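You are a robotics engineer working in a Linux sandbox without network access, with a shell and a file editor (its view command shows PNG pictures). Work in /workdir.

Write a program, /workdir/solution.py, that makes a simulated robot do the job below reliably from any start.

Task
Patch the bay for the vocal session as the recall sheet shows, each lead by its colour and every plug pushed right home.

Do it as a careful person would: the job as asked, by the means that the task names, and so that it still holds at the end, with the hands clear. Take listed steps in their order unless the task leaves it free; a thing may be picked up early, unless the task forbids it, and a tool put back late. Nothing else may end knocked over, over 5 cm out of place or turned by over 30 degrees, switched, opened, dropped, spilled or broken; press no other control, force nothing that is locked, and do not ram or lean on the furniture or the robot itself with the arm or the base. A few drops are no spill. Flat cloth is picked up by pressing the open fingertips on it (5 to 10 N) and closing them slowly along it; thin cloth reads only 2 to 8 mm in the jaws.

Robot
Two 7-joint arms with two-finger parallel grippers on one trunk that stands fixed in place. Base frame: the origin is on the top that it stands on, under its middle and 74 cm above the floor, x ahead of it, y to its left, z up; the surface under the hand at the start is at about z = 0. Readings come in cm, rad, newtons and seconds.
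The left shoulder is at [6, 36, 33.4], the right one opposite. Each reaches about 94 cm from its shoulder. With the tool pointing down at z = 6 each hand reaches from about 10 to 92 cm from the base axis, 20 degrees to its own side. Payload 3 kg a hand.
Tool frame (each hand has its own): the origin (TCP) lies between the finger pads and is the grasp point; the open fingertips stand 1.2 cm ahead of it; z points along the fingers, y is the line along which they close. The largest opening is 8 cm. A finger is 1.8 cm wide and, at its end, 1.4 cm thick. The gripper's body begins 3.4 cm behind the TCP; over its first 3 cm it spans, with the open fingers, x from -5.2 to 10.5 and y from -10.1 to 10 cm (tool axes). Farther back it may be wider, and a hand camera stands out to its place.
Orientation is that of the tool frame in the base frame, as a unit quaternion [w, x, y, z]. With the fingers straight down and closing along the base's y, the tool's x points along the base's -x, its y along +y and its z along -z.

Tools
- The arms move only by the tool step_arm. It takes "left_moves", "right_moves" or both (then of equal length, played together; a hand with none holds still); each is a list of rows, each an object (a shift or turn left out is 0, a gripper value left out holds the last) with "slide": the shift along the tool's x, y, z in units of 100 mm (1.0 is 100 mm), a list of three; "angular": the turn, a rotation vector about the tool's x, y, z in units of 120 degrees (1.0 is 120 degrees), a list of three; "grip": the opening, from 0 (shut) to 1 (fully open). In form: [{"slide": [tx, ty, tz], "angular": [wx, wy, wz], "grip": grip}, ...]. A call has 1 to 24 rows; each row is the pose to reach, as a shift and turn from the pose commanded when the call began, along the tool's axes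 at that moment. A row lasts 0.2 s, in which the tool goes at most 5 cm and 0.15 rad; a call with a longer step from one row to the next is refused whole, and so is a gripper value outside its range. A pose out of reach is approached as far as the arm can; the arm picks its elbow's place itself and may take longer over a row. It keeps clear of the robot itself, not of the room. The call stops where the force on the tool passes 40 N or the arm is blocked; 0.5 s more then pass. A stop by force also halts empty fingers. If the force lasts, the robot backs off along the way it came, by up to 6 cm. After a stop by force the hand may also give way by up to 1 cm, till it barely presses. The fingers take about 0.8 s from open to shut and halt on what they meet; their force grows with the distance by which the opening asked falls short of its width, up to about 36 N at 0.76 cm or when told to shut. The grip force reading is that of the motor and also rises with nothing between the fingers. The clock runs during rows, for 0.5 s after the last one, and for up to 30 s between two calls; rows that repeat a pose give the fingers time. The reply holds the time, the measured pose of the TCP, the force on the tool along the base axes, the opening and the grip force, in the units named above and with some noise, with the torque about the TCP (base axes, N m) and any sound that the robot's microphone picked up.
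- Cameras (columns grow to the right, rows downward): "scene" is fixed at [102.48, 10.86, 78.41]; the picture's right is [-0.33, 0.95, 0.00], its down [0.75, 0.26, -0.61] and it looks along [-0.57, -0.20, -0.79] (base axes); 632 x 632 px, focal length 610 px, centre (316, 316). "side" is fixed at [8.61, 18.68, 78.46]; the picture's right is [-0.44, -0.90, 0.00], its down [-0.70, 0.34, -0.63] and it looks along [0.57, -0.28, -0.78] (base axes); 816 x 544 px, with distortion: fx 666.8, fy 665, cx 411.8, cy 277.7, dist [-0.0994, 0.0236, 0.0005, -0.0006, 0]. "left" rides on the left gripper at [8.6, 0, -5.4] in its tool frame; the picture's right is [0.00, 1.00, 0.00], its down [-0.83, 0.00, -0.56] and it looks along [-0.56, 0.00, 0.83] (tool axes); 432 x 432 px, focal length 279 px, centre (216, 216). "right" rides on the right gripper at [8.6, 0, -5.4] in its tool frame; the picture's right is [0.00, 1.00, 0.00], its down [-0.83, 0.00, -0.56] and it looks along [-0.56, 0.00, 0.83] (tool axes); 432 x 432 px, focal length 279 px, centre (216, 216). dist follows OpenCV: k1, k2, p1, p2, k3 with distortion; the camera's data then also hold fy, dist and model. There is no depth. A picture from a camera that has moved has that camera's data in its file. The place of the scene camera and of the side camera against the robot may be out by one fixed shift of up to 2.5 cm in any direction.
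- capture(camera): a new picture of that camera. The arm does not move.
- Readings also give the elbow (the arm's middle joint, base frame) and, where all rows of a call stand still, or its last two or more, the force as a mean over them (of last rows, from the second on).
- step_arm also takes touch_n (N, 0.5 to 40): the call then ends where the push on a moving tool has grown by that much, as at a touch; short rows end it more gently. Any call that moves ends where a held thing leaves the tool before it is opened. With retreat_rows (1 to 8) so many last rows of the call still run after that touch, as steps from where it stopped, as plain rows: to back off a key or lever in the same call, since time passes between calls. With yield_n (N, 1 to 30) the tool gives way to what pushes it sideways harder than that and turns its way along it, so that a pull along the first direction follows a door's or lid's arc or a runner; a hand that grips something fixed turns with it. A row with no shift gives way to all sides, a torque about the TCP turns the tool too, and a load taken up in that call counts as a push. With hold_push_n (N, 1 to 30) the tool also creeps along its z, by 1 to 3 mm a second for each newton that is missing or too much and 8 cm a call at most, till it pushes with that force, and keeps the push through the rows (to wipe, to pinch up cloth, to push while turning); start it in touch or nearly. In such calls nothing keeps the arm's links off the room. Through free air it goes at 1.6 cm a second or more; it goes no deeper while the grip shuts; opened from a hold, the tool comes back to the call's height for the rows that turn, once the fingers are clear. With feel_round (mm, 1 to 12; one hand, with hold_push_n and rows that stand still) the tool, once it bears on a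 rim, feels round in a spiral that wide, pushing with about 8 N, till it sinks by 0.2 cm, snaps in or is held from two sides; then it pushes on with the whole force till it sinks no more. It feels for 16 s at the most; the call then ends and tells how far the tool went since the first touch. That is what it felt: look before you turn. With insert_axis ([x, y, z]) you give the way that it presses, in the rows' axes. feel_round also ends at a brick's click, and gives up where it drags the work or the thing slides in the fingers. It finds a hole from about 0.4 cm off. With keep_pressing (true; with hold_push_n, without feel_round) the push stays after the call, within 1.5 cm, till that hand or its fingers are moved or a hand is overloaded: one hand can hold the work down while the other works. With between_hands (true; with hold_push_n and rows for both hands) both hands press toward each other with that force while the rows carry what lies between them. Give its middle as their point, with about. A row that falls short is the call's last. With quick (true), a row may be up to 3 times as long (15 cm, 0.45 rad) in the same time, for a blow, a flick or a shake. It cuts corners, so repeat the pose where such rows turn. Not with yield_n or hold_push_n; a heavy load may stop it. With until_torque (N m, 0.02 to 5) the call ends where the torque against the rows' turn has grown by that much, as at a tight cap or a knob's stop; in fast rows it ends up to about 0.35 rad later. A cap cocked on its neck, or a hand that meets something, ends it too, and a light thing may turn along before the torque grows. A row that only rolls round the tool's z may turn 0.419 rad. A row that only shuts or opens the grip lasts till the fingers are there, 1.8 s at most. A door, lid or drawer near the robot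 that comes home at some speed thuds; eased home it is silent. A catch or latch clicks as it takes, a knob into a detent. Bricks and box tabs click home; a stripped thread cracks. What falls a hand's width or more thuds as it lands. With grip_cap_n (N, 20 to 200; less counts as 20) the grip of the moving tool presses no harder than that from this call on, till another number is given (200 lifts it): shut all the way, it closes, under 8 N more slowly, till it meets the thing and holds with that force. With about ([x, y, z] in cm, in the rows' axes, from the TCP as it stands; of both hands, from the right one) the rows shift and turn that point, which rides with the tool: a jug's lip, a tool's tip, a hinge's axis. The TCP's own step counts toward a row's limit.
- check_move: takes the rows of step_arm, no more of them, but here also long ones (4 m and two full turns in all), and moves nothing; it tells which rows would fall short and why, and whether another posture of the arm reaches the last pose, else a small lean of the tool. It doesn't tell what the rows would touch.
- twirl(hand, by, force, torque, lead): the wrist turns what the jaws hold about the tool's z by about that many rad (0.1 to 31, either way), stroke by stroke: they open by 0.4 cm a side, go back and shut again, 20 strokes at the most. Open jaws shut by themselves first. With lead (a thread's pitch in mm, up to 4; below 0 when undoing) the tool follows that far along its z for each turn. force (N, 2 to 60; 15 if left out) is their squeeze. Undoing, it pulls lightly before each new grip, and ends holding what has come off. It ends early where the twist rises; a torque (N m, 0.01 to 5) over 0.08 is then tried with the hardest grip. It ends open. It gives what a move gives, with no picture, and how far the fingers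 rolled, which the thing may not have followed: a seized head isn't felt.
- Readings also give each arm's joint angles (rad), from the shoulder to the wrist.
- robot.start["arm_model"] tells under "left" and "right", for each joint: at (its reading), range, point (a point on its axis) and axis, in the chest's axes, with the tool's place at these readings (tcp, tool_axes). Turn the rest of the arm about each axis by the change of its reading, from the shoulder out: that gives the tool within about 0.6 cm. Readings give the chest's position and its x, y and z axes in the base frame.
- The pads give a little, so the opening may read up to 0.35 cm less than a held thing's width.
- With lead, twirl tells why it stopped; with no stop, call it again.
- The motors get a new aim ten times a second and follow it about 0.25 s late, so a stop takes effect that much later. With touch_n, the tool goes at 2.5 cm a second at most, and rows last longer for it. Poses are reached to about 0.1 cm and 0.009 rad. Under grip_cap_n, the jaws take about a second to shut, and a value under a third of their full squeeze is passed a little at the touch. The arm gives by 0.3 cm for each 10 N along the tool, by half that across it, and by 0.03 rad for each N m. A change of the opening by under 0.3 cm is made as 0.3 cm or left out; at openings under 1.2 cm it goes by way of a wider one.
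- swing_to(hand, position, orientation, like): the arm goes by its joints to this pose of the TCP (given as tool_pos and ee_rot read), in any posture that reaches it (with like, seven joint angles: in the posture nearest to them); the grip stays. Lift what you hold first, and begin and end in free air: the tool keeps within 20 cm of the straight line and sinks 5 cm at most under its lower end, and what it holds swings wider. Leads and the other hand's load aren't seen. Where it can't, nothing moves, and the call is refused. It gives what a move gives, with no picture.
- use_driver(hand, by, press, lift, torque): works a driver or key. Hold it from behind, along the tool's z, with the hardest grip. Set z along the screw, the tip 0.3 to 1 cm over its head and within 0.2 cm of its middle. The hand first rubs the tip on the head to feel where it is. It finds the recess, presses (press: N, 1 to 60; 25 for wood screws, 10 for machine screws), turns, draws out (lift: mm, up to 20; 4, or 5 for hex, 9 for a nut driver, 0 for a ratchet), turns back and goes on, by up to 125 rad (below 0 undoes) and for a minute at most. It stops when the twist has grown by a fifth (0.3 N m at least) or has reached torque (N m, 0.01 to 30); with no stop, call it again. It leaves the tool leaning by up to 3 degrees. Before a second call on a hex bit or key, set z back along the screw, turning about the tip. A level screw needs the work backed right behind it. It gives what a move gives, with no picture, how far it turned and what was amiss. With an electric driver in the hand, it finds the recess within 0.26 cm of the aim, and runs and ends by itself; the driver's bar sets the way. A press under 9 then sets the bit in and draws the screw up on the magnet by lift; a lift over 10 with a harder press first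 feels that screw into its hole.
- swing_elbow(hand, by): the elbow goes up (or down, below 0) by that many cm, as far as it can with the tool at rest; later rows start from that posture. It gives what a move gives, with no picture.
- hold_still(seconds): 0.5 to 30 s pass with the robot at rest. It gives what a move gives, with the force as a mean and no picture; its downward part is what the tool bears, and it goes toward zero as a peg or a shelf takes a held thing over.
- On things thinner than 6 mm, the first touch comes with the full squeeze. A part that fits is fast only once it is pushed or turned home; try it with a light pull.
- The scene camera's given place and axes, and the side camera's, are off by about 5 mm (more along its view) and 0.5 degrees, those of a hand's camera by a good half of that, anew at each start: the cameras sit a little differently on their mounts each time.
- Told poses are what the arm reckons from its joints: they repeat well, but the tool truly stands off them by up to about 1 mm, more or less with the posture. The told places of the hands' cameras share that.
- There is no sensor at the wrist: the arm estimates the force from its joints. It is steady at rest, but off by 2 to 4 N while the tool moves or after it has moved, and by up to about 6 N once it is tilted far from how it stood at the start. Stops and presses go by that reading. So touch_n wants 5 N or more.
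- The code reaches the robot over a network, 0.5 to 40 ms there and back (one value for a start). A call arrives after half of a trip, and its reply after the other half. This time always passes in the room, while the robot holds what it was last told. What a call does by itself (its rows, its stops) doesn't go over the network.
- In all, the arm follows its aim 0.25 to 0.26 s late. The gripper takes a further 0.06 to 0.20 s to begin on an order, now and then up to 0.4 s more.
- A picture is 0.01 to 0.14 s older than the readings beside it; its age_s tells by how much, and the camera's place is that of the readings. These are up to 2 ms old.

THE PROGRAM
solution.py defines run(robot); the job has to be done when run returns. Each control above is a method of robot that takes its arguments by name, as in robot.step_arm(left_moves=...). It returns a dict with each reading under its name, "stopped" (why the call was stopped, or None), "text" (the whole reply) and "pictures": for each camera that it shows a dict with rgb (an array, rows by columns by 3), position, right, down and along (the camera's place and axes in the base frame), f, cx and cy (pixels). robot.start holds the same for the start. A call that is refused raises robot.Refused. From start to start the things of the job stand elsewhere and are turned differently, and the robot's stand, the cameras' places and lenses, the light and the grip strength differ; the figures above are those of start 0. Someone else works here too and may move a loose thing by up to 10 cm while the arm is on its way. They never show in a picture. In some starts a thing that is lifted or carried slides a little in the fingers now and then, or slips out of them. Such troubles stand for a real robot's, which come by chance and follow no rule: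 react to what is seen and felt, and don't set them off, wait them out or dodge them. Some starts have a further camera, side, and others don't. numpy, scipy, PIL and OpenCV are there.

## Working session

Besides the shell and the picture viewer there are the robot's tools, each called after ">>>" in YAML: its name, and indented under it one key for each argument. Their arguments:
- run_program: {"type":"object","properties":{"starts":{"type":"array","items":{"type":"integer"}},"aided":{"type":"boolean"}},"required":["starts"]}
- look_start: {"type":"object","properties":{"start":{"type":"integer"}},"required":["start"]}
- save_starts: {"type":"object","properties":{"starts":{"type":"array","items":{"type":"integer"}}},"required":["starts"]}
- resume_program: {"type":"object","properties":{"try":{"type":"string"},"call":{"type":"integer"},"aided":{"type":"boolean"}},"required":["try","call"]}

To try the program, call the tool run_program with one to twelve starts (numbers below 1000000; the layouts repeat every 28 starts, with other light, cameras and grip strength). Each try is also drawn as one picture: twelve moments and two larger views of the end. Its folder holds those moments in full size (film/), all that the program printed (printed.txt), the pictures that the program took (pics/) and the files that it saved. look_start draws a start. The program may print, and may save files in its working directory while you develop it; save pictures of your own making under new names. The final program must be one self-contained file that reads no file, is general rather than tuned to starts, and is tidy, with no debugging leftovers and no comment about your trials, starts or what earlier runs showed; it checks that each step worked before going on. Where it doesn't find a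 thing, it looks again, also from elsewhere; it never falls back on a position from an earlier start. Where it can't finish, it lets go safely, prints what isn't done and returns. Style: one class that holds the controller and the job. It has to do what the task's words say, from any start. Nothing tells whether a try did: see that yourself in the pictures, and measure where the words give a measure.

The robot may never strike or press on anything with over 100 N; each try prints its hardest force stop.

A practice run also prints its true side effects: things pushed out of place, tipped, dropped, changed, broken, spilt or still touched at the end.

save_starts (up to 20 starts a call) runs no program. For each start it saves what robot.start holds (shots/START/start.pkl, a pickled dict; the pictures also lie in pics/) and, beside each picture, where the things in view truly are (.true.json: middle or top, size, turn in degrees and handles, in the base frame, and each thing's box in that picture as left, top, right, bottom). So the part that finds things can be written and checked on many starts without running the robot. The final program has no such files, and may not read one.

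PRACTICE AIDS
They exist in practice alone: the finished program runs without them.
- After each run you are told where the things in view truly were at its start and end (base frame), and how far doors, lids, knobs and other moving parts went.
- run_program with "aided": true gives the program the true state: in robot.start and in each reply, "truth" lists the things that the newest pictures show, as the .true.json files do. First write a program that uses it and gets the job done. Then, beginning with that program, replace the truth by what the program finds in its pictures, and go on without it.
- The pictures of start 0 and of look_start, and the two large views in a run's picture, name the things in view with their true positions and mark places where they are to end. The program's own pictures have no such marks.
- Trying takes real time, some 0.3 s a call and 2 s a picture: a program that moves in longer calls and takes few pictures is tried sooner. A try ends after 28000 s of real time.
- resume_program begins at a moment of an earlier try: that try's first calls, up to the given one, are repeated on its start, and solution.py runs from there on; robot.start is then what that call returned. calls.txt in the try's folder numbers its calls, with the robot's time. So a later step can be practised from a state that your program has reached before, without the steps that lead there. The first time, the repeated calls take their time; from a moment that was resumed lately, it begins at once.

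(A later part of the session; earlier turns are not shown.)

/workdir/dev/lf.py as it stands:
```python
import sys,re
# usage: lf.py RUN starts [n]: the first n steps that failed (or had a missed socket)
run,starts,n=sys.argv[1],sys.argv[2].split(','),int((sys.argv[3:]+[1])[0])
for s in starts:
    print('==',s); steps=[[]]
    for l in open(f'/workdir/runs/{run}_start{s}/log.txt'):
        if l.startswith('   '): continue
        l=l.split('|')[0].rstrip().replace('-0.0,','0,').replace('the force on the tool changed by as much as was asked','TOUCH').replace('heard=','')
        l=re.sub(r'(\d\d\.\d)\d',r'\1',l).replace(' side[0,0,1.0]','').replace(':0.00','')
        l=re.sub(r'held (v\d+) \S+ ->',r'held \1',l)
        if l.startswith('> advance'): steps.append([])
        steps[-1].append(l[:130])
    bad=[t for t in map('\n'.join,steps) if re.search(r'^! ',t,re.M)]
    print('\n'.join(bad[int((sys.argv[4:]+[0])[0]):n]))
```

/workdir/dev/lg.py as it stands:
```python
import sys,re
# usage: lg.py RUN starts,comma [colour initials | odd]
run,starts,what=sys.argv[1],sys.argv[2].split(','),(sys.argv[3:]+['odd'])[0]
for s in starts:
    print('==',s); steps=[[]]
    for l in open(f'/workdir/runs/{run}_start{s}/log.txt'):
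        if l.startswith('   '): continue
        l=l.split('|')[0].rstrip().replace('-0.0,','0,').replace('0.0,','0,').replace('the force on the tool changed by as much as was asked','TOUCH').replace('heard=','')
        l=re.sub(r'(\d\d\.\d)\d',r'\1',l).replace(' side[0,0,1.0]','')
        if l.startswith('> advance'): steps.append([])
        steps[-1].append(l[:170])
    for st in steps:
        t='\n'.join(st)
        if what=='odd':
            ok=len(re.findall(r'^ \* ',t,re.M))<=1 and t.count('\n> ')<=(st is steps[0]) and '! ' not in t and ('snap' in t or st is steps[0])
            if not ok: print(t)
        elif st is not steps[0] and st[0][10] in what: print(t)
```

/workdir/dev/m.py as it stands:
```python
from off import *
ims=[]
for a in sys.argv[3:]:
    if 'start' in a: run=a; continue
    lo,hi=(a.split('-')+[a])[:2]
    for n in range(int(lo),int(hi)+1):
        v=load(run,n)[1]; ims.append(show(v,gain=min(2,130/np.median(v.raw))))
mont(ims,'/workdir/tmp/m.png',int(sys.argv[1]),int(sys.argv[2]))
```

>>> run_program:
  starts: [9,14,16,17,24,27,23,26,4,22]
  aided: true

```text
start 9: the program ran to its end; ended at 2212 s after 1136 calls; force stops 1, the hardest at 40 N; side effects: none; picture: runs/026_start9/film.png
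truly, at the start (base frame, cm): green jack lead middle [56.7, 2.6, 0.4]; green jack plug middle [57.2, -7.3, 0.7], turned 172.0 degrees; green jack plug middle [53.3, -6.8, 0.7], turned 172.0 degrees; red jack lead middle [37.3, 0.1, 0.4]; red jack plug middle [39.6, -9.5, 0.7], turned -178.0 degrees; red jack plug middle [35.6, -9.8, 0.7], turned -180.0 degrees; yellow jack lead middle [75.7, -9.8, 0.4]; yellow jack plug middle [76.2, -19.8, 0.7], turned 171.0 degrees; yellow jack plug middle [72.2, -19.2, 0.7], turned 171.0 degrees; purple jack lead middle [30.8, -5.5, 0.4]; purple jack plug middle [29.5, -15.5, 0.7], turned 161.0 degrees; purple jack plug middle [25.7, -14.1, 0.7], turned 161.0 degrees; orange jack lead middle [43.5, 2.7, 0.4]; orange jack plug middle [48.7, -5.8, 0.7], turned -160.0 degrees; orange jack plug middle [45.0, -7.2, 0.7], turned -160.0 degrees; white jack lead middle [64.1, 2.4, 0.4]
truly, at the end (base frame, cm): green jack lead middle [57.3, -21.4, 11.2]; green jack plug middle [62.9, -23.1, 5.5], turned -141.0 degrees; green jack plug middle [53.6, -18.9, 5.4], turned -172.0 degrees; red jack lead middle [62.8, -25.2, 8.4]; red jack plug middle [59.7, -23.1, 5.5], turned -29.0 degrees; red jack plug middle [62.9, -18.9, 5.4], turned 4.0 degrees; yellow jack lead middle [53.1, -24.1, 10.2]; yellow jack plug middle [56.7, -18.9, 5.4], turned -62.0 degrees; yellow jack plug middle [56.7, -23.1, 5.4], turned -79.0 degrees; purple jack lead middle [58.2, -24.8, 12.8]; purple jack plug middle [53.5, -23.1, 5.4], turned 30.0 degrees; purple jack plug middle [59.8, -18.9, 5.4], turned 4.0 degrees; orange jack lead middle [46.2, -25.4, 10.3]; orange jack plug middle [44.2, -18.9, 5.4], turned 0.0 degrees; orange jack plug middle [50.4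, -23.1, 5.4], turned 26.0 degrees; white jack lead middle [46.1, -23.7, 13.6]
Setback: the plug would not go home
Setback: the plug would not go home
Setback: the fingers met something on the way to the plug
Setback: the fingers met something on the way to the plug
Setback: the plug is no longer where it was seen
Setback: the hand or the lead is caught
Done: the bay is patched as the recall sheet shows.

start 14: the program ran to its end; ended at 939 s after 468 calls; force stops 0; side effects: none; picture: runs/026_start14/film.png
truly, at the start (base frame, cm): green jack lead middle [56.5, 2.5, 0.4]; green jack plug middle [57.5, -7.4, 0.7], turned 174.0 degrees; green jack plug middle [53.5, -7.0, 0.7], turned 174.0 degrees; red jack lead middle [35.5, 1.8, 0.4]; red jack plug middle [40.3, -7.0, 0.7], turned -163.0 degrees; red jack plug middle [36.4, -8.1, 0.7], turned -163.0 degrees; yellow jack lead middle [70.1, -1.0, 0.4]; yellow jack plug middle [76.0, -9.0, 0.7], turned -155.0 degrees; yellow jack plug middle [72.4, -10.8, 0.7], turned -155.0 degrees; purple jack lead middle [25.1, 4.4, 0.4]; purple jack plug middle [30.7, -3.9, 0.7], turned -157.0 degrees; purple jack plug middle [27.0, -5.5, 0.7], turned -157.0 degrees; orange jack lead middle [47.0, 4.8, 0.4]; orange jack plug middle [49.7, -4.9, 0.7], turned -176.0 degrees; orange jack plug middle [45.7, -5.2, 0.7], turned -176.0 degrees; white jack lead middle [63.7, 2.7, 0.4]
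truly, at the end (base frame, cm): green jack lead middle [57.8, -23.0, 13.7]; green jack plug middle [62.9, -23.1, 5.4], turned -122.0 degrees; green jack plug middle [53.6, -18.9, 5.4], turned 5.0 degrees; red jack lead middle [60.7, -20.4, 15.1]; red jack plug middle [62.9, -18.9, 5.4], turned -86.0 degrees; red jack plug middle [59.8, -23.1, 5.4], turned -93.0 degrees; yellow jack lead middle [56.1, -20.9, 15.2]; yellow jack plug middle [56.7, -18.9, 5.4], turned -78.0 degrees; yellow jack plug middle [56.7, -23.1, 5.4], turned -81.0 degrees; purple jack lead middle [57.0, -23.5, 14.4]; purple jack plug middle [53.5, -23.1, 5.4], turned 37.0 degrees; purple jack plug middle [59.8, -18.9, 5.4], turned -10.0 degrees; orange jack lead middle [46.3, -25.4, 9.9]; orange jack plug middle [44.2, -18.9, 5.4], turned 3.0 degrees; orange jack plug middle [50.5, -23.1, 5.4], turned 32.0 degrees; white jack lead middle [45.5, -22.2, 14.7]
Done: the bay is patched as the recall sheet shows.

start 16: the program ran to its end; ended at 1124 s after 549 calls; force stops 0; side effects: none; picture: runs/026_start16/film.png
truly, at the start (base frame, cm): green jack lead middle [57.6, 2.7, 0.4]; green jack plug middle [58.3, -7.2, 0.7], turned 172.0 degrees; green jack plug middle [54.3, -6.7, 0.7], turned 172.0 degrees; red jack lead middle [33.4, -11.4, 0.4]; red jack plug middle [30.0, -20.7, 0.7], turned 148.0 degrees; red jack plug middle [26.5, -18.7, 0.7], turned 149.0 degrees; yellow jack lead middle [79.5, -9.2, 0.4]; yellow jack plug middle [81.2, -19.0, 0.7], turned 178.0 degrees; yellow jack plug middle [77.2, -18.9, 0.7], turned 178.0 degrees; purple jack lead middle [38.7, -2.7, 0.4]; purple jack plug middle [36.9, -12.5, 0.7], turned 158.0 degrees; purple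 jack plug middle [33.1, -11.0, 0.7], turned 158.0 degrees; orange jack lead middle [48.7, 3.7, 0.4]; orange jack plug middle [49.2, -6.2, 0.7], turned 172.0 degrees; orange jack plug middle [45.3, -5.7, 0.7], turned 172.0 degrees; white jack lead middle [64.1, 5.8, 0.4]
truly, at the end (base frame, cm): green jack lead middle [57.6, -22.1, 14.2]; green jack plug middle [62.9, -23.1, 5.4], turned -124.0 degrees; green jack plug middle [53.6, -18.9, 5.4], turned 8.0 degrees; red jack lead middle [58.0, -21.9, 12.5]; red jack plug middle [62.9, -18.9, 5.4], turned -82.0 degrees; red jack plug middle [59.8, -23.1, 5.4], turned -106.0 degrees; yellow jack lead middle [55.6, -22.2, 12.1]; yellow jack plug middle [56.7, -18.9, 5.4], turned -62.0 degrees; yellow jack plug middle [56.7, -23.1, 5.4], turned -66.0 degrees; purple jack lead middle [57.2, -23.2, 13.5]; purple jack plug middle [53.5, -23.1, 5.4], turned 157.0 degrees; purple jack plug middle [59.7, -18.9, 5.4], turned 173.0 degrees; orange jack lead middle [46.1, -25.4, 10.7]; orange jack plug middle [44.2, -18.9, 5.4], turned 0.0 degrees; orange jack plug middle [50.4, -23.1, 5.4], turned 27.0 degrees; white jack lead middle [45.4, -22.5, 14.7]
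Done: the bay is patched as the recall sheet shows.

start 17: the program ran to its end; ended at 1152 s after 569 calls; force stops 0; side effects: none; picture: runs/026_start17/film.png
truly, at the start (base frame, cm): green jack lead middle [58.6, 3.4, 0.4]; green jack plug middle [60.2, -6.5, 0.7], turned 178.0 degrees; green jack plug middle [56.2, -6.3, 0.7], turned 178.0 degrees; red jack lead middle [38.9, 2.5, 0.4]; red jack plug middle [41.7, -7.1, 0.7], turned -175.0 degrees; red jack plug middle [37.7, -7.4, 0.7], turned -175.0 degrees; yellow jack lead middle [73.8, -8.1, 0.4]; yellow jack plug middle [79.9, -16.0, 0.7], turned -154.0 degrees; yellow jack plug middle [76.3, -17.8, 0.7], turned -154.0 degrees; purple jack lead middle [30.9, -5.1, 0.4]; purple jack plug middle [29.5, -15.0, 0.7], turned 160.0 degrees; purple jack plug middle [25.7, -13.7, 0.7], turned 161.0 degrees; orange jack lead middle [45.4, 3.4, 0.4]; orange jack plug middle [50.2, -5.4, 0.7], turned -163.0 degrees; orange jack plug middle [46.4, -6.6, 0.7], turned -163.0 degrees; white jack lead middle [66.2, 5.1, 0.4]
truly, at the end (base frame, cm): green jack lead middle [57.9, -23.1, 13.6]; green jack plug middle [62.9, -23.1, 5.4], turned -126.0 degrees; green jack plug middle [53.6, -18.9, 5.4], turned 1.0 degrees; red jack lead middle [61.2, -20.5, 15.1]; red jack plug middle [62.9, -18.9, 5.4], turned -87.0 degrees; red jack plug middle [59.8, -23.1, 5.4], turned -93.0 degrees; yellow jack lead middle [52.7, -23.6, 8.9]; yellow jack plug middle [56.7, -18.9, 5.4], turned 2.0 degrees; yellow jack plug middle [56.7, -23.1, 5.4], turned -33.0 degrees; purple jack lead middle [57.8, -24.1, 13.7]; purple jack plug middle [53.5, -23.1, 5.4], turned 38.0 degrees; purple jack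 plug middle [59.8, -18.9, 5.4], turned 2.0 degrees; orange jack lead middle [46.5, -25.5, 9.6]; orange jack plug middle [44.2, -18.9, 5.4], turned 3.0 degrees; orange jack plug middle [50.5, -23.1, 5.4], turned 31.0 degrees; white jack lead middle [45.4, -22.7, 14.6]
Setback: the plug would not go home
Setback: the plug would not go home
Done: the bay is patched as the recall sheet shows.

start 24: the program ran to its end; ended at 1053 s after 515 calls; force stops 0; side effects: none; picture: runs/026_start24/film.png
truly, at the start (base frame, cm): green jack lead middle [55.4, 2.5, 0.4]; green jack plug middle [57.9, -7.1, 0.7], turned -177.0 degrees; green jack plug middle [53.9, -7.4, 0.7], turned -177.0 degrees; red jack lead middle [30.2, -8.9, 0.4]; red jack plug middle [30.5, -18.8, 0.7], turned 170.0 degrees; red jack plug middle [26.5, -18.2, 0.7], turned 170.0 degrees; yellow jack lead middle [78.6, 3.2, 0.4]; yellow jack plug middle [77.1, -6.7, 0.7], turned 160.0 degrees; yellow jack plug middle [73.4, -5.3, 0.7], turned 160.0 degrees; purple jack lead middle [24.3, 6.3, 0.3]; purple jack plug middle [29.8, -2.0, 0.8], turned -158.0 degrees; purple jack plug middle [26.2, -3.6, 0.7], turned -157.0 degrees; orange jack lead middle [49.0, 1.3, 0.4]; orange jack plug middle [49.8, -8.6, 0.7], turned 173.0 degrees; orange jack plug middle [45.8, -8.2, 0.7], turned 173.0 degrees; white jack lead middle [67.5, 4.8, 0.4]
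truly, at the end (base frame, cm): green jack lead middle [57.8, -22.2, 14.0]; green jack plug middle [62.9, -23.1, 5.5], turned -61.0 degrees; green jack plug middle [53.6, -18.9, 5.4], turned 4.0 degrees; red jack lead middle [58.8, -19.8, 14.4]; red jack plug middle [62.8, -18.9, 5.4], turned -72.0 degrees; red jack plug middle [59.8, -23.1, 5.4], turned -83.0 degrees; yellow jack lead middle [57.8, -22.9, 14.7]; yellow jack plug middle [56.7, -18.9, 5.4], turned -51.0 degrees; yellow jack plug middle [56.7, -23.1, 5.4], turned -65.0 degrees; purple jack lead middle [56.5, -22.8, 14.6]; purple jack plug middle [53.5, -23.1, 5.4], turned 40.0 degrees; purple jack plug middle [59.7, -18.9, 5.4], turned -7.0 degrees; orange jack lead middle [46.3, -25.4, 10.3]; orange jack plug middle [44.2, -18.9, 5.4], turned 4.0 degrees; orange jack plug middle [50.4, -23.1, 5.4], turned 30.0 degrees; white jack lead middle [45.6, -22.4, 14.6]
Done: the bay is patched as the recall sheet shows.

start 27: the program ran to its end; ended at 991 s after 488 calls; force stops 0; side effects: none; picture: runs/026_start27/film.png
truly, at the start (base frame, cm): green jack lead middle [54.7, 5.7, 0.4]; green jack plug middle [56.5, -4.1, 0.7], turned 180.0 degrees; green jack plug middle [52.5, -4.0, 0.7], turned 180.0 degrees; red jack lead middle [40.2, 2.4, 0.6]; red jack plug middle [41.2, -7.4, 0.7], turned 175.0 degrees; red jack plug middle [38.1, -7.3, 0.7], turned 178.0 degrees; yellow jack lead middle [75.7, -10.3, 0.4]; yellow jack plug middle [80.1, -19.3, 0.7], turned -165.0 degrees; yellow jack plug middle [76.2, -20.3, 0.7], turned -165.0 degrees; purple jack lead middle [34.7, -3.4, 0.4]; purple jack plug middle [30.0, -12.1, 0.7], turned 140.0 degrees; purple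 jack plug middle [26.8, -9.7, 0.7], turned 140.0 degrees; orange jack lead middle [47.2, 1.0, 0.4]; orange jack plug middle [49.1, -8.8, 0.7], turned 180.0 degrees; orange jack plug middle [45.1, -8.8, 0.7], turned 180.0 degrees; white jack lead middle [65.8, -1.2, 0.4]
truly, at the end (base frame, cm): green jack lead middle [57.6, -23.5, 13.1]; green jack plug middle [62.9, -23.1, 5.5], turned -68.0 degrees; green jack plug middle [53.6, -18.9, 5.4], turned -1.0 degrees; red jack lead middle [59.8, -20.4, 14.9]; red jack plug middle [62.8, -18.9, 5.4], turned -81.0 degrees; red jack plug middle [59.8, -23.1, 5.4], turned -81.0 degrees; yellow jack lead middle [55.9, -20.8, 15.2]; yellow jack plug middle [56.7, -18.9, 5.4], turned -66.0 degrees; yellow jack plug middle [56.7, -23.1, 5.4], turned -82.0 degrees; purple jack lead middle [57.3, -24.4, 13.5]; purple jack plug middle [53.5, -23.1, 5.4], turned 24.0 degrees; purple jack plug middle [59.7, -18.9, 5.4], turned -2.0 degrees; orange jack lead middle [46.5, -25.4, 9.6]; orange jack plug middle [44.2, -18.9, 5.4], turned 1.0 degrees; orange jack plug middle [50.5, -23.1, 5.4], turned 31.0 degrees; white jack lead middle [45.4, -23.1, 14.4]
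Done: the bay is patched as the recall sheet shows.

start 23: the program ran to its end; ended at 2058 s after 1006 calls; force stops 0; side effects: none; picture: runs/026_start23/film.png
truly, at the start (base frame, cm): green jack lead middle [54.7, 4.7, 0.4]; green jack plug middle [59.0, -4.3, 0.7], turned -166.0 degrees; green jack plug middle [55.2, -5.3, 0.7], turned -166.0 degrees; red jack lead middle [39.3, 7.0, 0.4]; red jack plug middle [41.9, -2.6, 0.7], turned -176.0 degrees; red jack plug middle [37.9, -2.9, 0.7], turned -176.0 degrees; yellow jack lead middle [68.7, -8.2, 1.3]; yellow jack plug middle [74.2, -16.2, 0.7], turned -155.0 degrees; yellow jack plug middle [70.6, -17.9, 0.7], turned -155.0 degrees; purple jack lead middle [29.2, -6.9, 0.4]; purple jack plug middle [30.4, -16.8, 0.7], turned 176.0 degrees; purple jack plug middle [26.4, -16.5, 0.7], turned 176.0 degrees; orange jack lead middle [45.4, 1.5, 0.4]; orange jack plug middle [49.9, -7.4, 0.7], turned -165.0 degrees; orange jack plug middle [46.0, -8.4, 0.7], turned -165.0 degrees; white jack lead middle [70.0, 3.2, 0.4]
truly, at the end (base frame, cm): green jack lead middle [57.8, -23.2, 13.6]; green jack plug middle [62.9, -23.1, 5.4], turned -118.0 degrees; green jack plug middle [53.6, -18.9, 5.4], turned -3.0 degrees; red jack lead middle [61.1, -20.5, 15.1]; red jack plug middle [62.9, -18.9, 5.4], turned -85.0 degrees; red jack plug middle [59.8, -23.1, 5.4], turned -90.0 degrees; yellow jack lead middle [56.8, -20.2, 15.0]; yellow jack plug middle [56.6, -18.9, 5.4], turned -57.0 degrees; yellow jack plug middle [56.7, -23.1, 5.4], turned -72.0 degrees; purple jack lead middle [57.6, -24.1, 13.8]; purple jack plug middle [53.5, -23.1, 5.4], turned 29.0 degrees; purple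 jack plug middle [59.7, -18.9, 5.4], turned 5.0 degrees; orange jack lead middle [46.5, -25.5, 9.6]; orange jack plug middle [44.2, -18.9, 5.4], turned 8.0 degrees; orange jack plug middle [50.5, -23.1, 5.4], turned 31.0 degrees; white jack lead middle [42.9, -19.4, 7.7]
Setback: no plug is in the fingers
Setback: the plug is no longer where it was seen
Setback: the plug is no longer where it was seen
Not done: these leads are not home: white

start 26: the program ran to its end; ended at 4639 s after 2414 calls; force stops 3, the hardest at 49 N; side effects: none; picture: runs/026_start26/film.png
truly, at the start (base frame, cm): green jack lead middle [54.9, -0.6, 0.4]; green jack plug middle [56.9, -10.4, 0.7], turned 180.0 degrees; green jack plug middle [52.9, -10.4, 0.7], turned -180.0 degrees; red jack lead middle [35.6, 1.7, 0.4]; red jack plug middle [40.9, -6.8, 0.7], turned -160.0 degrees; red jack plug middle [37.1, -8.1, 0.7], turned -160.0 degrees; yellow jack lead middle [74.0, 0.0, 0.4]; yellow jack plug middle [78.1, -9.1, 0.7], turned -167.0 degrees; yellow jack plug middle [74.2, -10.0, 0.7], turned -167.0 degrees; purple jack lead middle [33.3, -7.1, 0.4]; purple jack plug middle [33.3, -17.2, 0.7], turned 150.0 degrees; purple jack plug middle [29.8, -15.2, 0.7], turned 150.0 degrees; orange jack lead middle [48.0, 3.3, 0.4]; orange jack plug middle [49.3, -6.6, 0.7], turned 176.0 degrees; orange jack plug middle [45.3, -6.3, 0.7], turned 176.0 degrees; white jack lead middle [65.6, 6.6, 0.4]
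truly, at the end (base frame, cm): green jack lead middle [57.4, -19.2, 8.7]; green jack plug middle [62.8, -23.1, 5.4], turned -33.0 degrees; green jack plug middle [53.6, -18.9, 5.5], turned 7.0 degrees; red jack lead middle [60.5, -16.6, 7.8]; red jack plug middle [59.7, -23.1, 5.4], turned 135.0 degrees; red jack plug middle [69.5, -14.6, 0.7], turned 128.0 degrees; yellow jack lead middle [55.9, -20.8, 15.2]; yellow jack plug middle [56.6, -18.9, 5.4], turned -73.0 degrees; yellow jack plug middle [56.7, -23.1, 5.4], turned -77.0 degrees; purple jack lead middle [66.6, -9.9, 2.4]; purple jack plug middle [67.8, -9.6, 0.7], turned 17.0 degrees; purple jack plug middle [58.1, -12.7, 2.6], turned -36.0 degrees; orange jack lead middle [46.2, -25.4, 10.9]; orange jack plug middle [44.2, -18.9, 5.4], turned -3.0 degrees; orange jack plug middle [50.4, -23.1, 5.4], turned 36.0 degrees; white jack lead middle [45.6, -22.7, 14.5]
Setback: the plug cannot be set in as it is held
Setback: no plug is in the fingers
Setback: stopped (right hand): the force on the tool passed its limit at 41 N (the readings are from after the stop); the commanded pose is now the measured one
Setback: the hand or the lead is caught
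Setback: no plug is in the fingers
Setback: the plug is no longer where it was seen
Setback: the fingers met something on the way to the plug
Setback: no plug is in the fingers
Setback: stopped (right hand): the force on the tool passed its limit at 45 N (the readings are from after the stop); the commanded pose is now the measured one
Setback: the fingers met something on the way to the plug
Setback: the fingers met something on the way to the plug
Setback: the hand or the lead is caught
Setback: no plug is in the fingers
Setback: the fingers met something on the way to the plug
Setback: no plug is in the fingers
Setback: the plug would not go home
Setback: no hand can draw its plug out
Setback: no hand can draw its plug out
Setback: no hand can draw its plug out
Setback: no hand can draw its plug out
Setback: no hand can draw its plug out
Setback: no hand can draw its plug out
Setback: no hand can draw its plug out
Setback: no hand can draw its plug out
Setback: no hand can draw its plug out
Not done: these leads are not home: red, purple, white

start 4: the program ran to its end; ended at 1043 s after 503 calls; force stops 0; side effects: none; picture: runs/026_start4/film.png
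truly, at the start (base frame, cm): green jack lead middle [61.8, -5.1, 0.4]; green jack plug middle [61.0, -15.1, 0.7], turned 164.0 degrees; green jack plug middle [57.2, -14.0, 0.7], turned 164.0 degrees; red jack lead middle [45.5, 1.1, 1.0]; red jack plug middle [38.2, -5.1, 0.7], turned -44.0 degrees; red jack plug middle [36.5, -1.9, 0.8], turned -77.0 degrees; yellow jack lead middle [69.6, -2.5, 0.4]; yellow jack plug middle [76.5, -9.7, 0.7], turned -147.0 degrees; yellow jack plug middle [73.1, -11.8, 0.7], turned -147.0 degrees; purple jack lead middle [25.8, -8.2, 0.4]; purple jack plug middle [29.9, -17.3, 0.7], turned -167.0 degrees; purple jack plug middle [26.0, -18.2, 0.7], turned -167.0 degrees; orange jack lead middle [47.1, -0.2, 0.4]; orange jack plug middle [53.9, -7.6, 0.7], turned -150.0 degrees; orange jack plug middle [50.1, -9.8, 0.7], turned -151.0 degrees; white jack lead middle [78.9, -15.9, 0.4]
truly, at the end (base frame, cm): green jack lead middle [57.8, -28.2, 13.5]; green jack plug middle [62.9, -28.1, 5.4], turned -126.0 degrees; green jack plug middle [53.6, -23.9, 5.4], turned 2.0 degrees; red jack lead middle [61.4, -25.5, 15.1]; red jack plug middle [59.8, -28.1, 5.4], turned 87.0 degrees; red jack plug middle [62.9, -23.9, 5.4], turned 84.0 degrees; yellow jack lead middle [56.0, -25.9, 15.2]; yellow jack plug middle [56.7, -23.9, 5.4], turned -74.0 degrees; yellow jack plug middle [56.7, -28.1, 5.4], turned -80.0 degrees; purple jack lead middle [57.5, -29.0, 13.9]; purple jack plug middle [53.5, -28.1, 5.4], turned 25.0 degrees; purple jack plug middle [59.8, -23.9, 5.4], turned -9.0 degrees; orange jack lead middle [46.7, -30.4, 9.1]; orange jack plug middle [44.3, -23.9, 5.4], turned 1.0 degrees; orange jack plug middle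 [50.4, -28.1, 5.4], turned 34.0 degrees; white jack lead middle [46.2, -30.0, 11.7]
Done: the bay is patched as the recall sheet shows.

start 22: the program ran to its end; ended at 1055 s after 523 calls; force stops 0; side effects: none; picture: runs/026_start22/film.png
truly, at the start (base frame, cm): green jack lead middle [56.0, 0.5, 0.4]; green jack plug middle [57.7, -9.3, 0.7], turned 178.0 degrees; green jack plug middle [53.7, -9.2, 0.7], turned 178.0 degrees; red jack lead middle [33.9, -10.7, 0.4]; red jack plug middle [32.6, -20.6, 0.7], turned 161.0 degrees; red jack plug middle [28.8, -19.3, 0.7], turned 161.0 degrees; yellow jack lead middle [77.4, 3.6, 0.4]; yellow jack plug middle [79.9, -6.1, 0.7], turned -177.0 degrees; yellow jack plug middle [75.9, -6.3, 0.7], turned -177.0 degrees; purple jack lead middle [34.6, 1.8, 0.4]; purple jack plug middle [31.5, -7.7, 0.7], turned 150.0 degrees; purple jack plug middle [28.0, -5.8, 0.7], turned 150.0 degrees; orange jack lead middle [46.2, 1.4, 0.4]; orange jack plug middle [49.7, -8.0, 0.7], turned -171.0 degrees; orange jack plug middle [45.8, -8.6, 0.7], turned -171.0 degrees; white jack lead middle [68.1, 6.2, 0.4]
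truly, at the end (base frame, cm): green jack lead middle [57.9, -23.0, 13.7]; green jack plug middle [62.9, -23.1, 5.4], turned -124.0 degrees; green jack plug middle [53.6, -18.9, 5.4], turned 0.0 degrees; red jack lead middle [61.3, -20.4, 15.1]; red jack plug middle [62.9, -18.9, 5.4], turned -96.0 degrees; red jack plug middle [59.8, -23.1, 5.4], turned -96.0 degrees; yellow jack lead middle [56.0, -20.9, 15.2]; yellow jack plug middle [56.7, -18.9, 5.4], turned -76.0 degrees; yellow jack plug middle [56.7, -23.1, 5.4], turned -77.0 degrees; purple jack lead middle [57.6, -23.8, 14.1]; purple jack plug middle [53.5, -23.1, 5.4], turned 36.0 degrees; purple jack plug middle [59.8, -18.9, 5.4], turned 4.0 degrees; orange jack lead middle [45.9, -25.4, 10.7]; orange jack plug middle [44.2, -18.9, 5.4], turned -5.0 degrees; orange jack plug middle [50.4, -23.1, 5.4], turned 24.0 degrees; white jack lead middle [45.3, -22.0, 14.8]
Done: the bay is patched as the recall sheet shows.
```

```bash
cd /workdir/dev; python3 lf.py 026 26 2 | cut -c1-170; python3 lf.py 026 17,9 1 | cut -c1-170; grep -c "> unhook" ../runs/026_start*/log.txt | sed 's/.*_start//;s/.log.txt//' | tr '\n' ' '
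```

```text
== 26
> advance purple #229 v40
< find ([[64.2,-13.9,4.85],[-0.59,-0.67,0.45]]) TRUE 64.1,-14.2,4.9/64 59.7,-18.9,5.4/0
< reach G(l s51 c23/7 at[64.2,-13.9,4.8] side[0.1,0.5,0.9]) (0, 3)
< confirm v42 moved [[0.78,1.02,-0.67],[0.01,-0.01,0.0]]
< held v43 p73(2.02,0.06,1.67) TRUE 51.5,-17.4,21.1/25 59.7,-18.9,5.4/1
!  carry failed: the plug cannot be set in as it is held
> recover  #251 v44
< inspect v50 2 3 A B C TRUE off:
> advance purple #281 v51
< find ([[52.0,-8.73,1.61],[0.09,-0.86,0.5]]) TRUE 52.0,-9.1,1.8/61 59.7,-18.9,5.4/1
< reach G(l s44 c7/0 at[52.0,-8.7,1.6] side[0,0.5,0.9]) (0, 3)
!  advance failed: no plug is in the fingers
> recover  #298 v54
< inspect v60 2 3 A B C TRUE off:
== 17
> advance purple #217 v40
< find ([[54.9,-13.0,2.42],[-0.24,-0.58,0.78]]) TRUE 54.9,-13.3,2.7/39 59.7,-18.9,5.4/0
< reach G(l s44 c6/0 at[54.9,-13.0,2.4] side[-0.2,0.8,0.6]) (0, 3)
< held v43 p44(1.03,0.01,2.18) TRUE 51.0,-18.8,21.6/1 59.7,-18.9,5.4/0
< held v44 p43(1.00,0.01,2.19) TRUE 53.5,-23.1,9.7/1 59.7,-18.9,5.4/0
< carry S(h30 c4)
 * #243 st l (53.1,-22.4,8.50) F3 w1.28 sank (-0.04,0.02,-0.73)
 * #245 st l (53.0,-22.3,8.38) F2 w1.28 sank (-0.09,0.05,-0.10)
 * #249 st l (53.2,-22.5,7.82) F3 w1.30 sank (0.02,-0.07,-0.66)
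 * #253 st l (53.1,-22.4,7.64) F2 w1.30 sank (-0.02,-0.03,-0.07)
 * #257 st l (53.1,-22.5,7.68) F2 w1.30 sank (-0.03,-0.04,-0.02)
 * #261 st l (53.2,-22.4,7.69) F2 w1.30 sank (0.00,-0.01,-0.04)
!  insert failed: the plug would not go home
> recover  #261 v45
< inspect v47 2 3 4:0.30 A B C TRUE off: p0.5
== 9
> advance green #411 v69
< find ([[49.5,-13.6,2.56],[-0.32,-0.47,0.82]]) TRUE 49.4,-13.8,2.9/35 53.5,-18.9,5.4/1
< reach G(r s44 c17/0 at[49.5,-13.7,2.6] side[-0.2,0.9,0.4]) (0, 0)
< held v72 p45(0.98,0.01,2.18) TRUE 66.1,-19.2,21.7/0 53.6,-18.9,5.4/1
< held v73 p46(1.01,0.03,2.14) TRUE 62.9,-23.0,9.8/3 53.6,-18.9,5.4/1
< carry S(h-40 c23 staged)
 * #440 st r (63.4,-22.5,9.25) F8 w1.30 sank (0.01,-0.05,-0.90)
 * #442 st r (63.5,-22.5,9.09) F13 w1.30  (0.09,-0.03,-0.16)
 * #446 st r (63.2,-22.9,7.04) F8 w1.33 sank (-0.13,-0.16,-1.43)
 * #450 st r (63.4,-22.7,7.47) F6 w1.30 sank (0.03,-0.06,-0.17)
 * #454 st r (63.4,-22.6,7.64) F3 w1.30 sank (0.04,-0.04,-0.07)
 * #458 st r (63.4,-22.6,7.82) F6 w1.30 sank (0.01,-0.02,0.00)
!  insert failed: the plug would not go home
> recover  #458 v74
< inspect v80 1:0.31 2 3 4 5 8 A B C D F G TRUE off: g0.5 r0.1
14:0 16:0 17:0 22:0 23:0 24:0 26:2 27:0 4:0 9:0 
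```

```bash
cd /workdir/dev; python3 m.py 3 432 026_start26 40-43 53 026_start17 44; python3 lg.py 026 17 p | sed -n '/would not go/,$p' | cut -c1-130; python3 lg.py 026 9 g | sed -n '/would not go/,$p' | grep -v "look_at\|inspect\|recover" | cut -c1-130 | head -50
```

```text
!  insert failed: the plug would not go home
> recover  #261 v45
< inspect v47 2:0.00 3:0.00 4:0.30 A:0.00 B:0.00 C:0.00 TRUE off: p0.5
> advance purple #276 v48
> reseat purple #276 v48
< reach G(l s28 c3/0 at[53.5,-23.1,5.5] side[-0.9,0.5,0.0])
 * #284 st l (53.0,-22.7,7.84) F3 w1.25 sank (0.04,0.00,0.00)
 * #286 st l (52.9,-22.7,7.76) F3 w1.25 sank (-0.09,0.05,-0.06)
 * #290 st l (52.9,-22.7,7.89) F2 w1.25 sank (0.02,0.01,0.00)
 * #294 st l (53.0,-22.7,7.75) F2 w1.30 sank (0.02,-0.01,0.01)
 * #298 st l (53.0,-22.7,7.73) F4 w1.30 sank (0.04,-0.02,-0.01)
 * #302 st l (52.9,-22.7,7.64) F2 w1.30 sank (-0.01,-0.01,-0.05)
!  reseat failed: the plug would not go home
> recover  #302 v48
< inspect v50 2:0.00 3:0.00 4:0.30 A:0.00 B:0.00 C:0.00 TRUE off: p0.4
> advance purple #317 v51
> replug purple #317 v51
< reach G(l s44 c10/2 at[53.5,-23.1,5.5] side[-0.5,0.9,0.0]) (0, 3)
< held v51 p44(1.00,-0.00,2.33) -> p44(1.02,0.03,2.37) TRUE 51.0,-18.6,21.5/1 59.8,-18.9,5.4/0
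< held v52 p44(1.02,0.03,2.37) -> p44(1.02,0.03,2.36) TRUE 53.5,-23.0,9.8/0 59.8,-18.9,5.4/0
< carry S(h30 c3)
 * #333 st l (53.0,-22.3,8.65) F2 w1.30 sank (0.00,-0.05,-0.60)
 * #335 st l (53.0,-22.3,7.37) F2 w1.28 sank (0.01,-0.06,-1.28) snap
!  insert failed: the plug would not go home
> advance green #485 v81
> reseat green #485 v81
< reach G(r s28 c3/2 at[62.9,-23.1,5.6] side[1.0,0.3,0.0])
 * #493 st r (63.6,-23.0,7.96) F4 w1.30 sank (0.03,-0.07,-0.05)
 * #495 st r (63.6,-23.0,7.94) F4 w1.30 sank (0.03,-0.06,-0.03)
 * #499 st r (63.6,-23.0,7.89) F8 w1.30 sank (0.01,-0.05,-0.01)
 * #503 st r (63.5,-23.1,7.83) F5 w1.30 sank (-0.01,-0.04,-0.04)
 * #507 st r (63.6,-23.0,7.74) F8 w1.30 sank (0.00,-0.02,-0.07)
 * #511 st r (63.6,-23.1,7.80) F5 w1.30 sank (-0.02,-0.05,-0.02)
!  reseat failed: the plug would not go home
> advance green #538 v88
< find () TRUE 62.9,-23.1,5.9/1 53.6,-18.9,5.4/1
> survey  #555 v93
< find () TRUE 62.9,-23.1,5.9/1 53.6,-18.9,5.4/1
< find () TRUE 62.9,-23.1,5.9/1 53.6,-18.9,5.4/1
< find () TRUE 62.9,-23.1,5.9/1 53.6,-18.9,5.4/1
< choose_relay None None
> replug green #626 v114
< reach G(l s44 c8/5 at[53.6,-19.0,5.3] side[0,1.0,0.0]) (1, 3)
 * #632 st l (53.6,-17.6,8.59) F3 w2.00 TOUCH
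!  replug failed: the fingers met something on the way to the plug
> advance green #660 v121
< find () TRUE 62.9,-23.1,5.9/1 53.6,-18.9,5.4/1
> survey  #677 v126
< find () TRUE 62.9,-23.1,5.9/1 53.6,-18.9,5.4/1
< find () TRUE 62.9,-23.1,5.9/1 53.6,-18.9,5.4/1
> replug green #739 v144
< reach G(l s44 c8/5 at[53.6,-19.0,5.3] side[0,1.0,0.0]) (1, 3)
 * #745 st l (53.7,-17.6,8.47) F3 w2.00 TOUCH
!  replug failed: the fingers met something on the way to the plug
> advance green #773 v151
< find ([[53.5,-18.2,5.31],[0.15,-0.64,0.75]]) TRUE 62.9,-23.1,5.9/1 53.6,-18.9,5.4/1
< reach G(l s44 c36/14 at[53.5,-18.3,5.3] side[-0.6,0.5,0.6]) (0, 0)
 * #794 st l (53.2,-20.3,10.9) F12 w2.70
!  confirm failed: the plug is no longer where it was seen
 * #797 st l (53.2,-20.3,10.7) F10 w2.68
> advance green #824 v164
< find () TRUE 62.9,-23.1,5.9/1 53.5,-18.9,5.4/1
< find () TRUE 62.9,-23.1,5.9/1 53.5,-18.9,5.4/1
> survey  #858 v174
< find () TRUE 62.9,-23.1,5.9/1 53.5,-18.9,5.4/1
< find () TRUE 62.9,-23.1,5.9/1 53.5,-18.9,5.4/1
< choose_relay None None
> replug green #919 v192
< reach G(l s44 c9/5 at[53.6,-19.0,5.3] side[0,1.0,0.0]) (1, 3)
 * #927 st l (53.6,-18.1,11.5) F2 w1.25  pop
 * #928 st l (53.6,-18.2,33.0) F1 w1.25 TOUCH
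!  replug failed: the hand or the lead is caught
> advance green #959 v199
```

View /workdir/tmp/m.png

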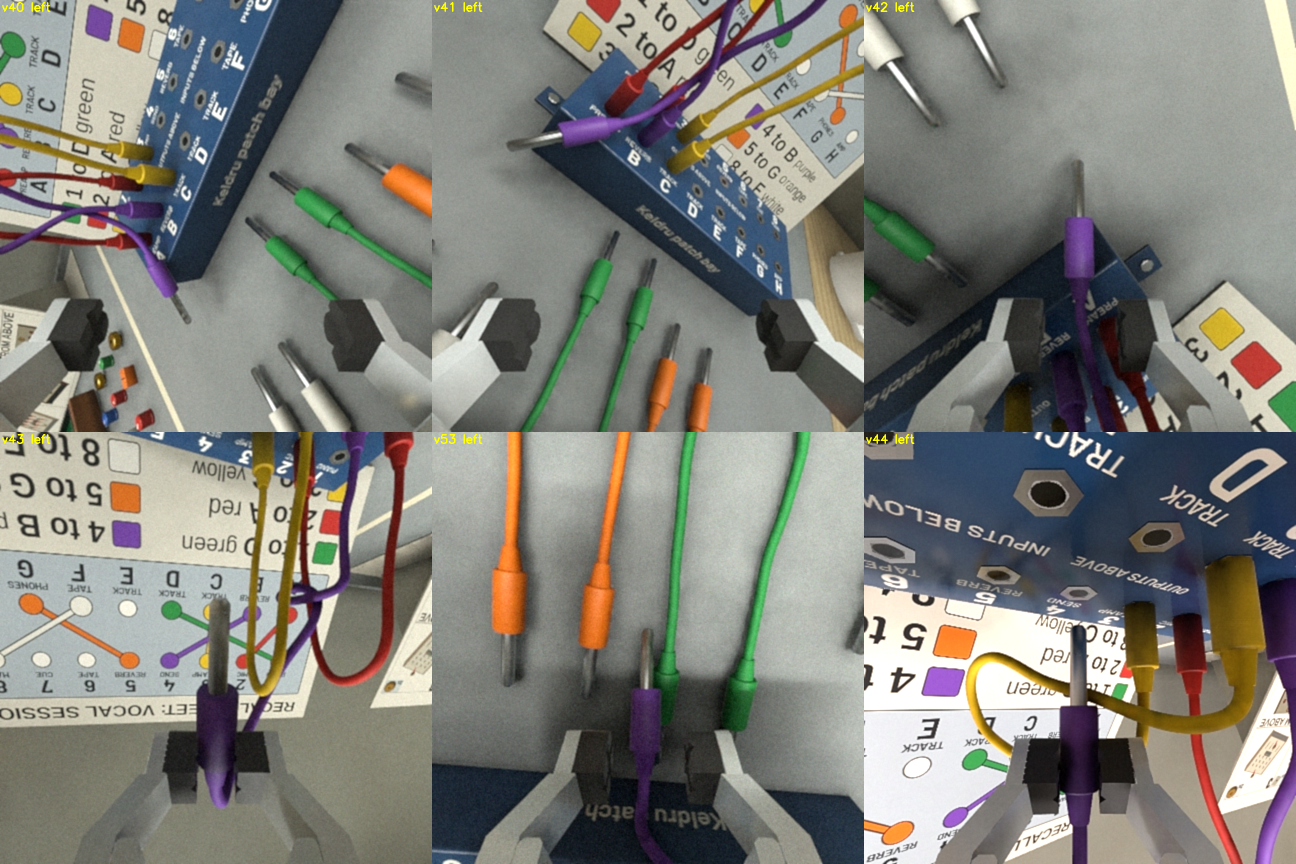

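```bash
cd /workdir/dev; python3 lf.py 026 26 5 2 | grep -v "recover\|^< find ()" | cut -c1-150;  python3 lg.py 026 23 w | grep -v "look_at\|recover\|inspect" | cut -c1-130 | head -60
```

```text
== 26
> advance purple #325 v61
< find ([[51.6,-9.09,1.05],[0.11,-0.96,0.24]]) TRUE 51.6,-9.2,1.1/76 59.7,-18.9,5.4/0
< choose_relay G(r s70 c12/5 at[51.6,-9.1,1.0] side[-0.3,0.2,0.9]) [[1.0,0.09,-0.0],[74.0,-6.01,0.69]]
> relay purple #332 v63
< reach G(r s70 c12/5 at[51.6,-9.1,1.0] side[-0.3,0.2,0.9])
 * #345 sw r (70.5,-7.57,10.9) F17 w1.25 FORCE at 41 N
!  relay failed: stopped (right hand): the force on the tool passed its limit at 41 N (the readings are from after the stop); t
 * #346 st r (70.5,-7.55,10.9) F17 w1.25
 * #347 st r (70.5,-7.49,5.22) F12 w1.25
 * #350 st r (70.1,-7.92,12.2) F8 w1.83 TOUCH
> unhook  #350 v64
< inspect v70 2 3 A B C TRUE off:
> advance purple #377 v71
!  look_at ([59.7,-18.8,6.59],85,55,22) no hand can look from there
!  look_at ([59.7,-18.8,6.59],-80,55,22) no hand can look from there
> survey  #394 v76
< find ([[71.5,-17.7,1.77],[0.27,0.9,-0.35]]) TRUE 71.7,-17.4,1.7/111 59.8,-18.9,5.4/1
> replug purple #405 v79
< reach G(r s44 c17/5 at[59.8,-18.9,5.2] side[1.0,0.1,0.0]) (1, 1)
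 * #412 st r (60.4,-18.8,11.3) F2 w1.30  pop
 * #413 st r (60.4,-18.7,20.6) F4 w1.30 TOUCH
!  replug failed: the hand or the lead is caught
 * #414 st r (60.5,-9.53,22.9) F2 w1.30  pop, pop
 * #417 st r (60.6,-9.10,8.19) F4 w1.30 TOUCH
< inspect v82 3 C TRUE off:
> advance red #433 v83
< find ([[61.2,-8.73,1.37],[-0.11,-0.92,0.38]],[[59.8,-8.94,1.43],[-0.34,-0.86,0.38]]) TRUE 61.2,-9.1,1.5/68 59.7,-9.3,1.5/67
< choose_relay G(r s90 c20/2 at[61.2,-8.7,1.4] side[0.0,0.4,0.9]) [[0,-1.0,-0.0],[41.0,-6.0,0.69]]
< choose_with_room G(l s51 c35/1 at[61.2,-8.7,1.4] side[0.0,0.4,0.9])
> relay red #439 v85
< reach G(r s90 c20/2 at[61.2,-8.7,1.4] side[0.0,0.4,0.9])
 * #446 st r (61.1,-9.25,2.54) F2 w5.19 TOUCH
!  relay failed: no plug is in the fingers
< inspect v87 3 C TRUE off: r6.2 p-0.5
== 23
> advance white #322 v57
< find ([[66.1,-6.34,0.69],[0.19,0.98,0.0]],[[70.0,-7.13,0.69],[0.18,0.98,0.0]]) TRUE
< reach G(l s44 c8/0 at[66.1,-6.3,0.7]) (1, 5)
< held v61 p44(0.99,0.00,2.25) -> p46(1.09,-0.03,2.20) TRUE
< held v62 p46(1.09,-0.03,2.20) -> p45(1.03,-0.02,2.22) TRUE
< carry S(h0 c2)
 * #353 st l (47.3,-18.0,8.48) F3 w1.24 sank (0.01,0.05,-0.73)
 * #355 st l (47.3,-18.0,7.34) F5 w1.24 sank (-0.04,-0.05,-1.15) snap
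> advance white #357 v63
< find ([[43.3,-13.5,2.62],[-0.32,-0.46,0.83]]) TRUE
< reach G(r s44 c5/0 at[43.3,-13.6,2.6] side[-0.2,0.9,0.4]) (0, 7)
< held v66 p44(0.97,0.00,2.21) -> p51(1.87,-0.01,2.77) TRUE
< held v67 p51(1.87,-0.01,2.77) -> p51(2.70,-0.06,3.44) TRUE
< held v68 p51(2.70,-0.06,3.44) -> p55(2.90,-0.10,3.41) TRUE
< held v69 p55(2.90,-0.10,3.41) -> p53(2.96,-0.10,3.52) TRUE
< carry S(h90 c4)
 * #392 st r (39.7,-23.1,9.79) F10 w1.28  (-0.33,-0.15,-0.22)
 * #393 st r (40.0,-22.8,9.83) F16 w1.28
 * #394 st r (39.7,-22.7,9.65) F10 w1.28  (-0.36,0.09,-0.21)
!  insert failed: no plug is in the fingers
 * #401 sw r (73.9,3.62,41.9) F2 w2.00  thud
> advance white #414 v74
< find ([[38.0,-15.6,0.73],[-0.63,-0.74,0.22]]) TRUE
< choose_relay G(r s70 c22/0 at[38.0,-15.7,0.7] side[0.1,0.2,1.0]) [[-0.94,-0.34,-0.0],[38.0,-6.01,0.7]]
> relay white #423 v77
< reach G(r s70 c22/0 at[38.0,-15.7,0.7] side[0.1,0.2,1.0])
!  confirm failed: the plug is no longer where it was seen
> advance white #450 v83
< find ([[37.9,-15.6,0.79],[-0.63,-0.75,0.19]]) TRUE
< choose_relay G(l s70 c21/0 at[38.0,-15.7,0.8] side[0.1,0.1,1.0]) [[-0.94,-0.34,-0.0],[41.0,-6.02,0.7]]
> relay white #460 v86
< reach G(l s70 c21/0 at[38.0,-15.7,0.8] side[0.1,0.1,1.0])
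!  confirm failed: the plug is no longer where it was seen
> advance white #489 v92
< find ([[38.0,-15.6,0.78],[-0.63,-0.75,0.19]]) TRUE
> replug white #499 v95
< reach G(l s44 c11/4 at[47.4,-18.9,5.2] side[0.1,1.0,0.0]) (1, 5)
 * #508 st l (47.4,-18.1,11.5) F2 w1.28  pop
< held v95 p44(0.97,-0.00,2.21) -> p44(0.99,-0.01,2.26) TRUE
< held v96 p44(0.99,-0.01,2.26) -> p44(0.99,-0.00,2.27) TRUE
< carry S(h0 c2)
 * #520 st l (47.3,-18.1,8.54) F3 w1.28 sank (-0.02,-0.01,-0.73)
 * #522 st l (47.3,-18.0,7.38) F2 w1.28 sank (-0.01,0.02,-1.15) snap
> advance white #542 v102
< find ([[45.1,-14.5,0.71],[-0.93,0.32,0.19]]) TRUE
< choose_relay None None
> replug white #549 v104
< reach G(l s44 c7/4 at[47.4,-18.9,5.2] side[0.1,1.0,0.0]) (1, 5)
 * #558 st l (47.3,-18.1,11.4) F3 w1.24  pop
< held v104 p44(0.96,-0.00,2.22) -> p47(1.11,-0.01,2.21) TRUE
< held v105 p47(1.11,-0.01,2.21) -> p44(0.99,-0.01,2.25) TRUE
< carry S(h0 c2)
 * #570 st l (47.3,-18.0,8.54) F5 w1.24 sank (-0.03,-0.02,-0.72)
 * #572 st l (47.3,-18.1,7.37) F3 w1.24 sank (-0.04,-0.02,-1.19) snap
> advance white #664 v123
< find ([[46.1,-14.4,1.15],[-0.88,0.33,0.34]]) TRUE
< choose_relay None None
> replug white #672 v125
< reach G(l s44 c7/4 at[47.4,-18.9,5.2] side[0.1,1.0,0.0]) (1, 5)
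```

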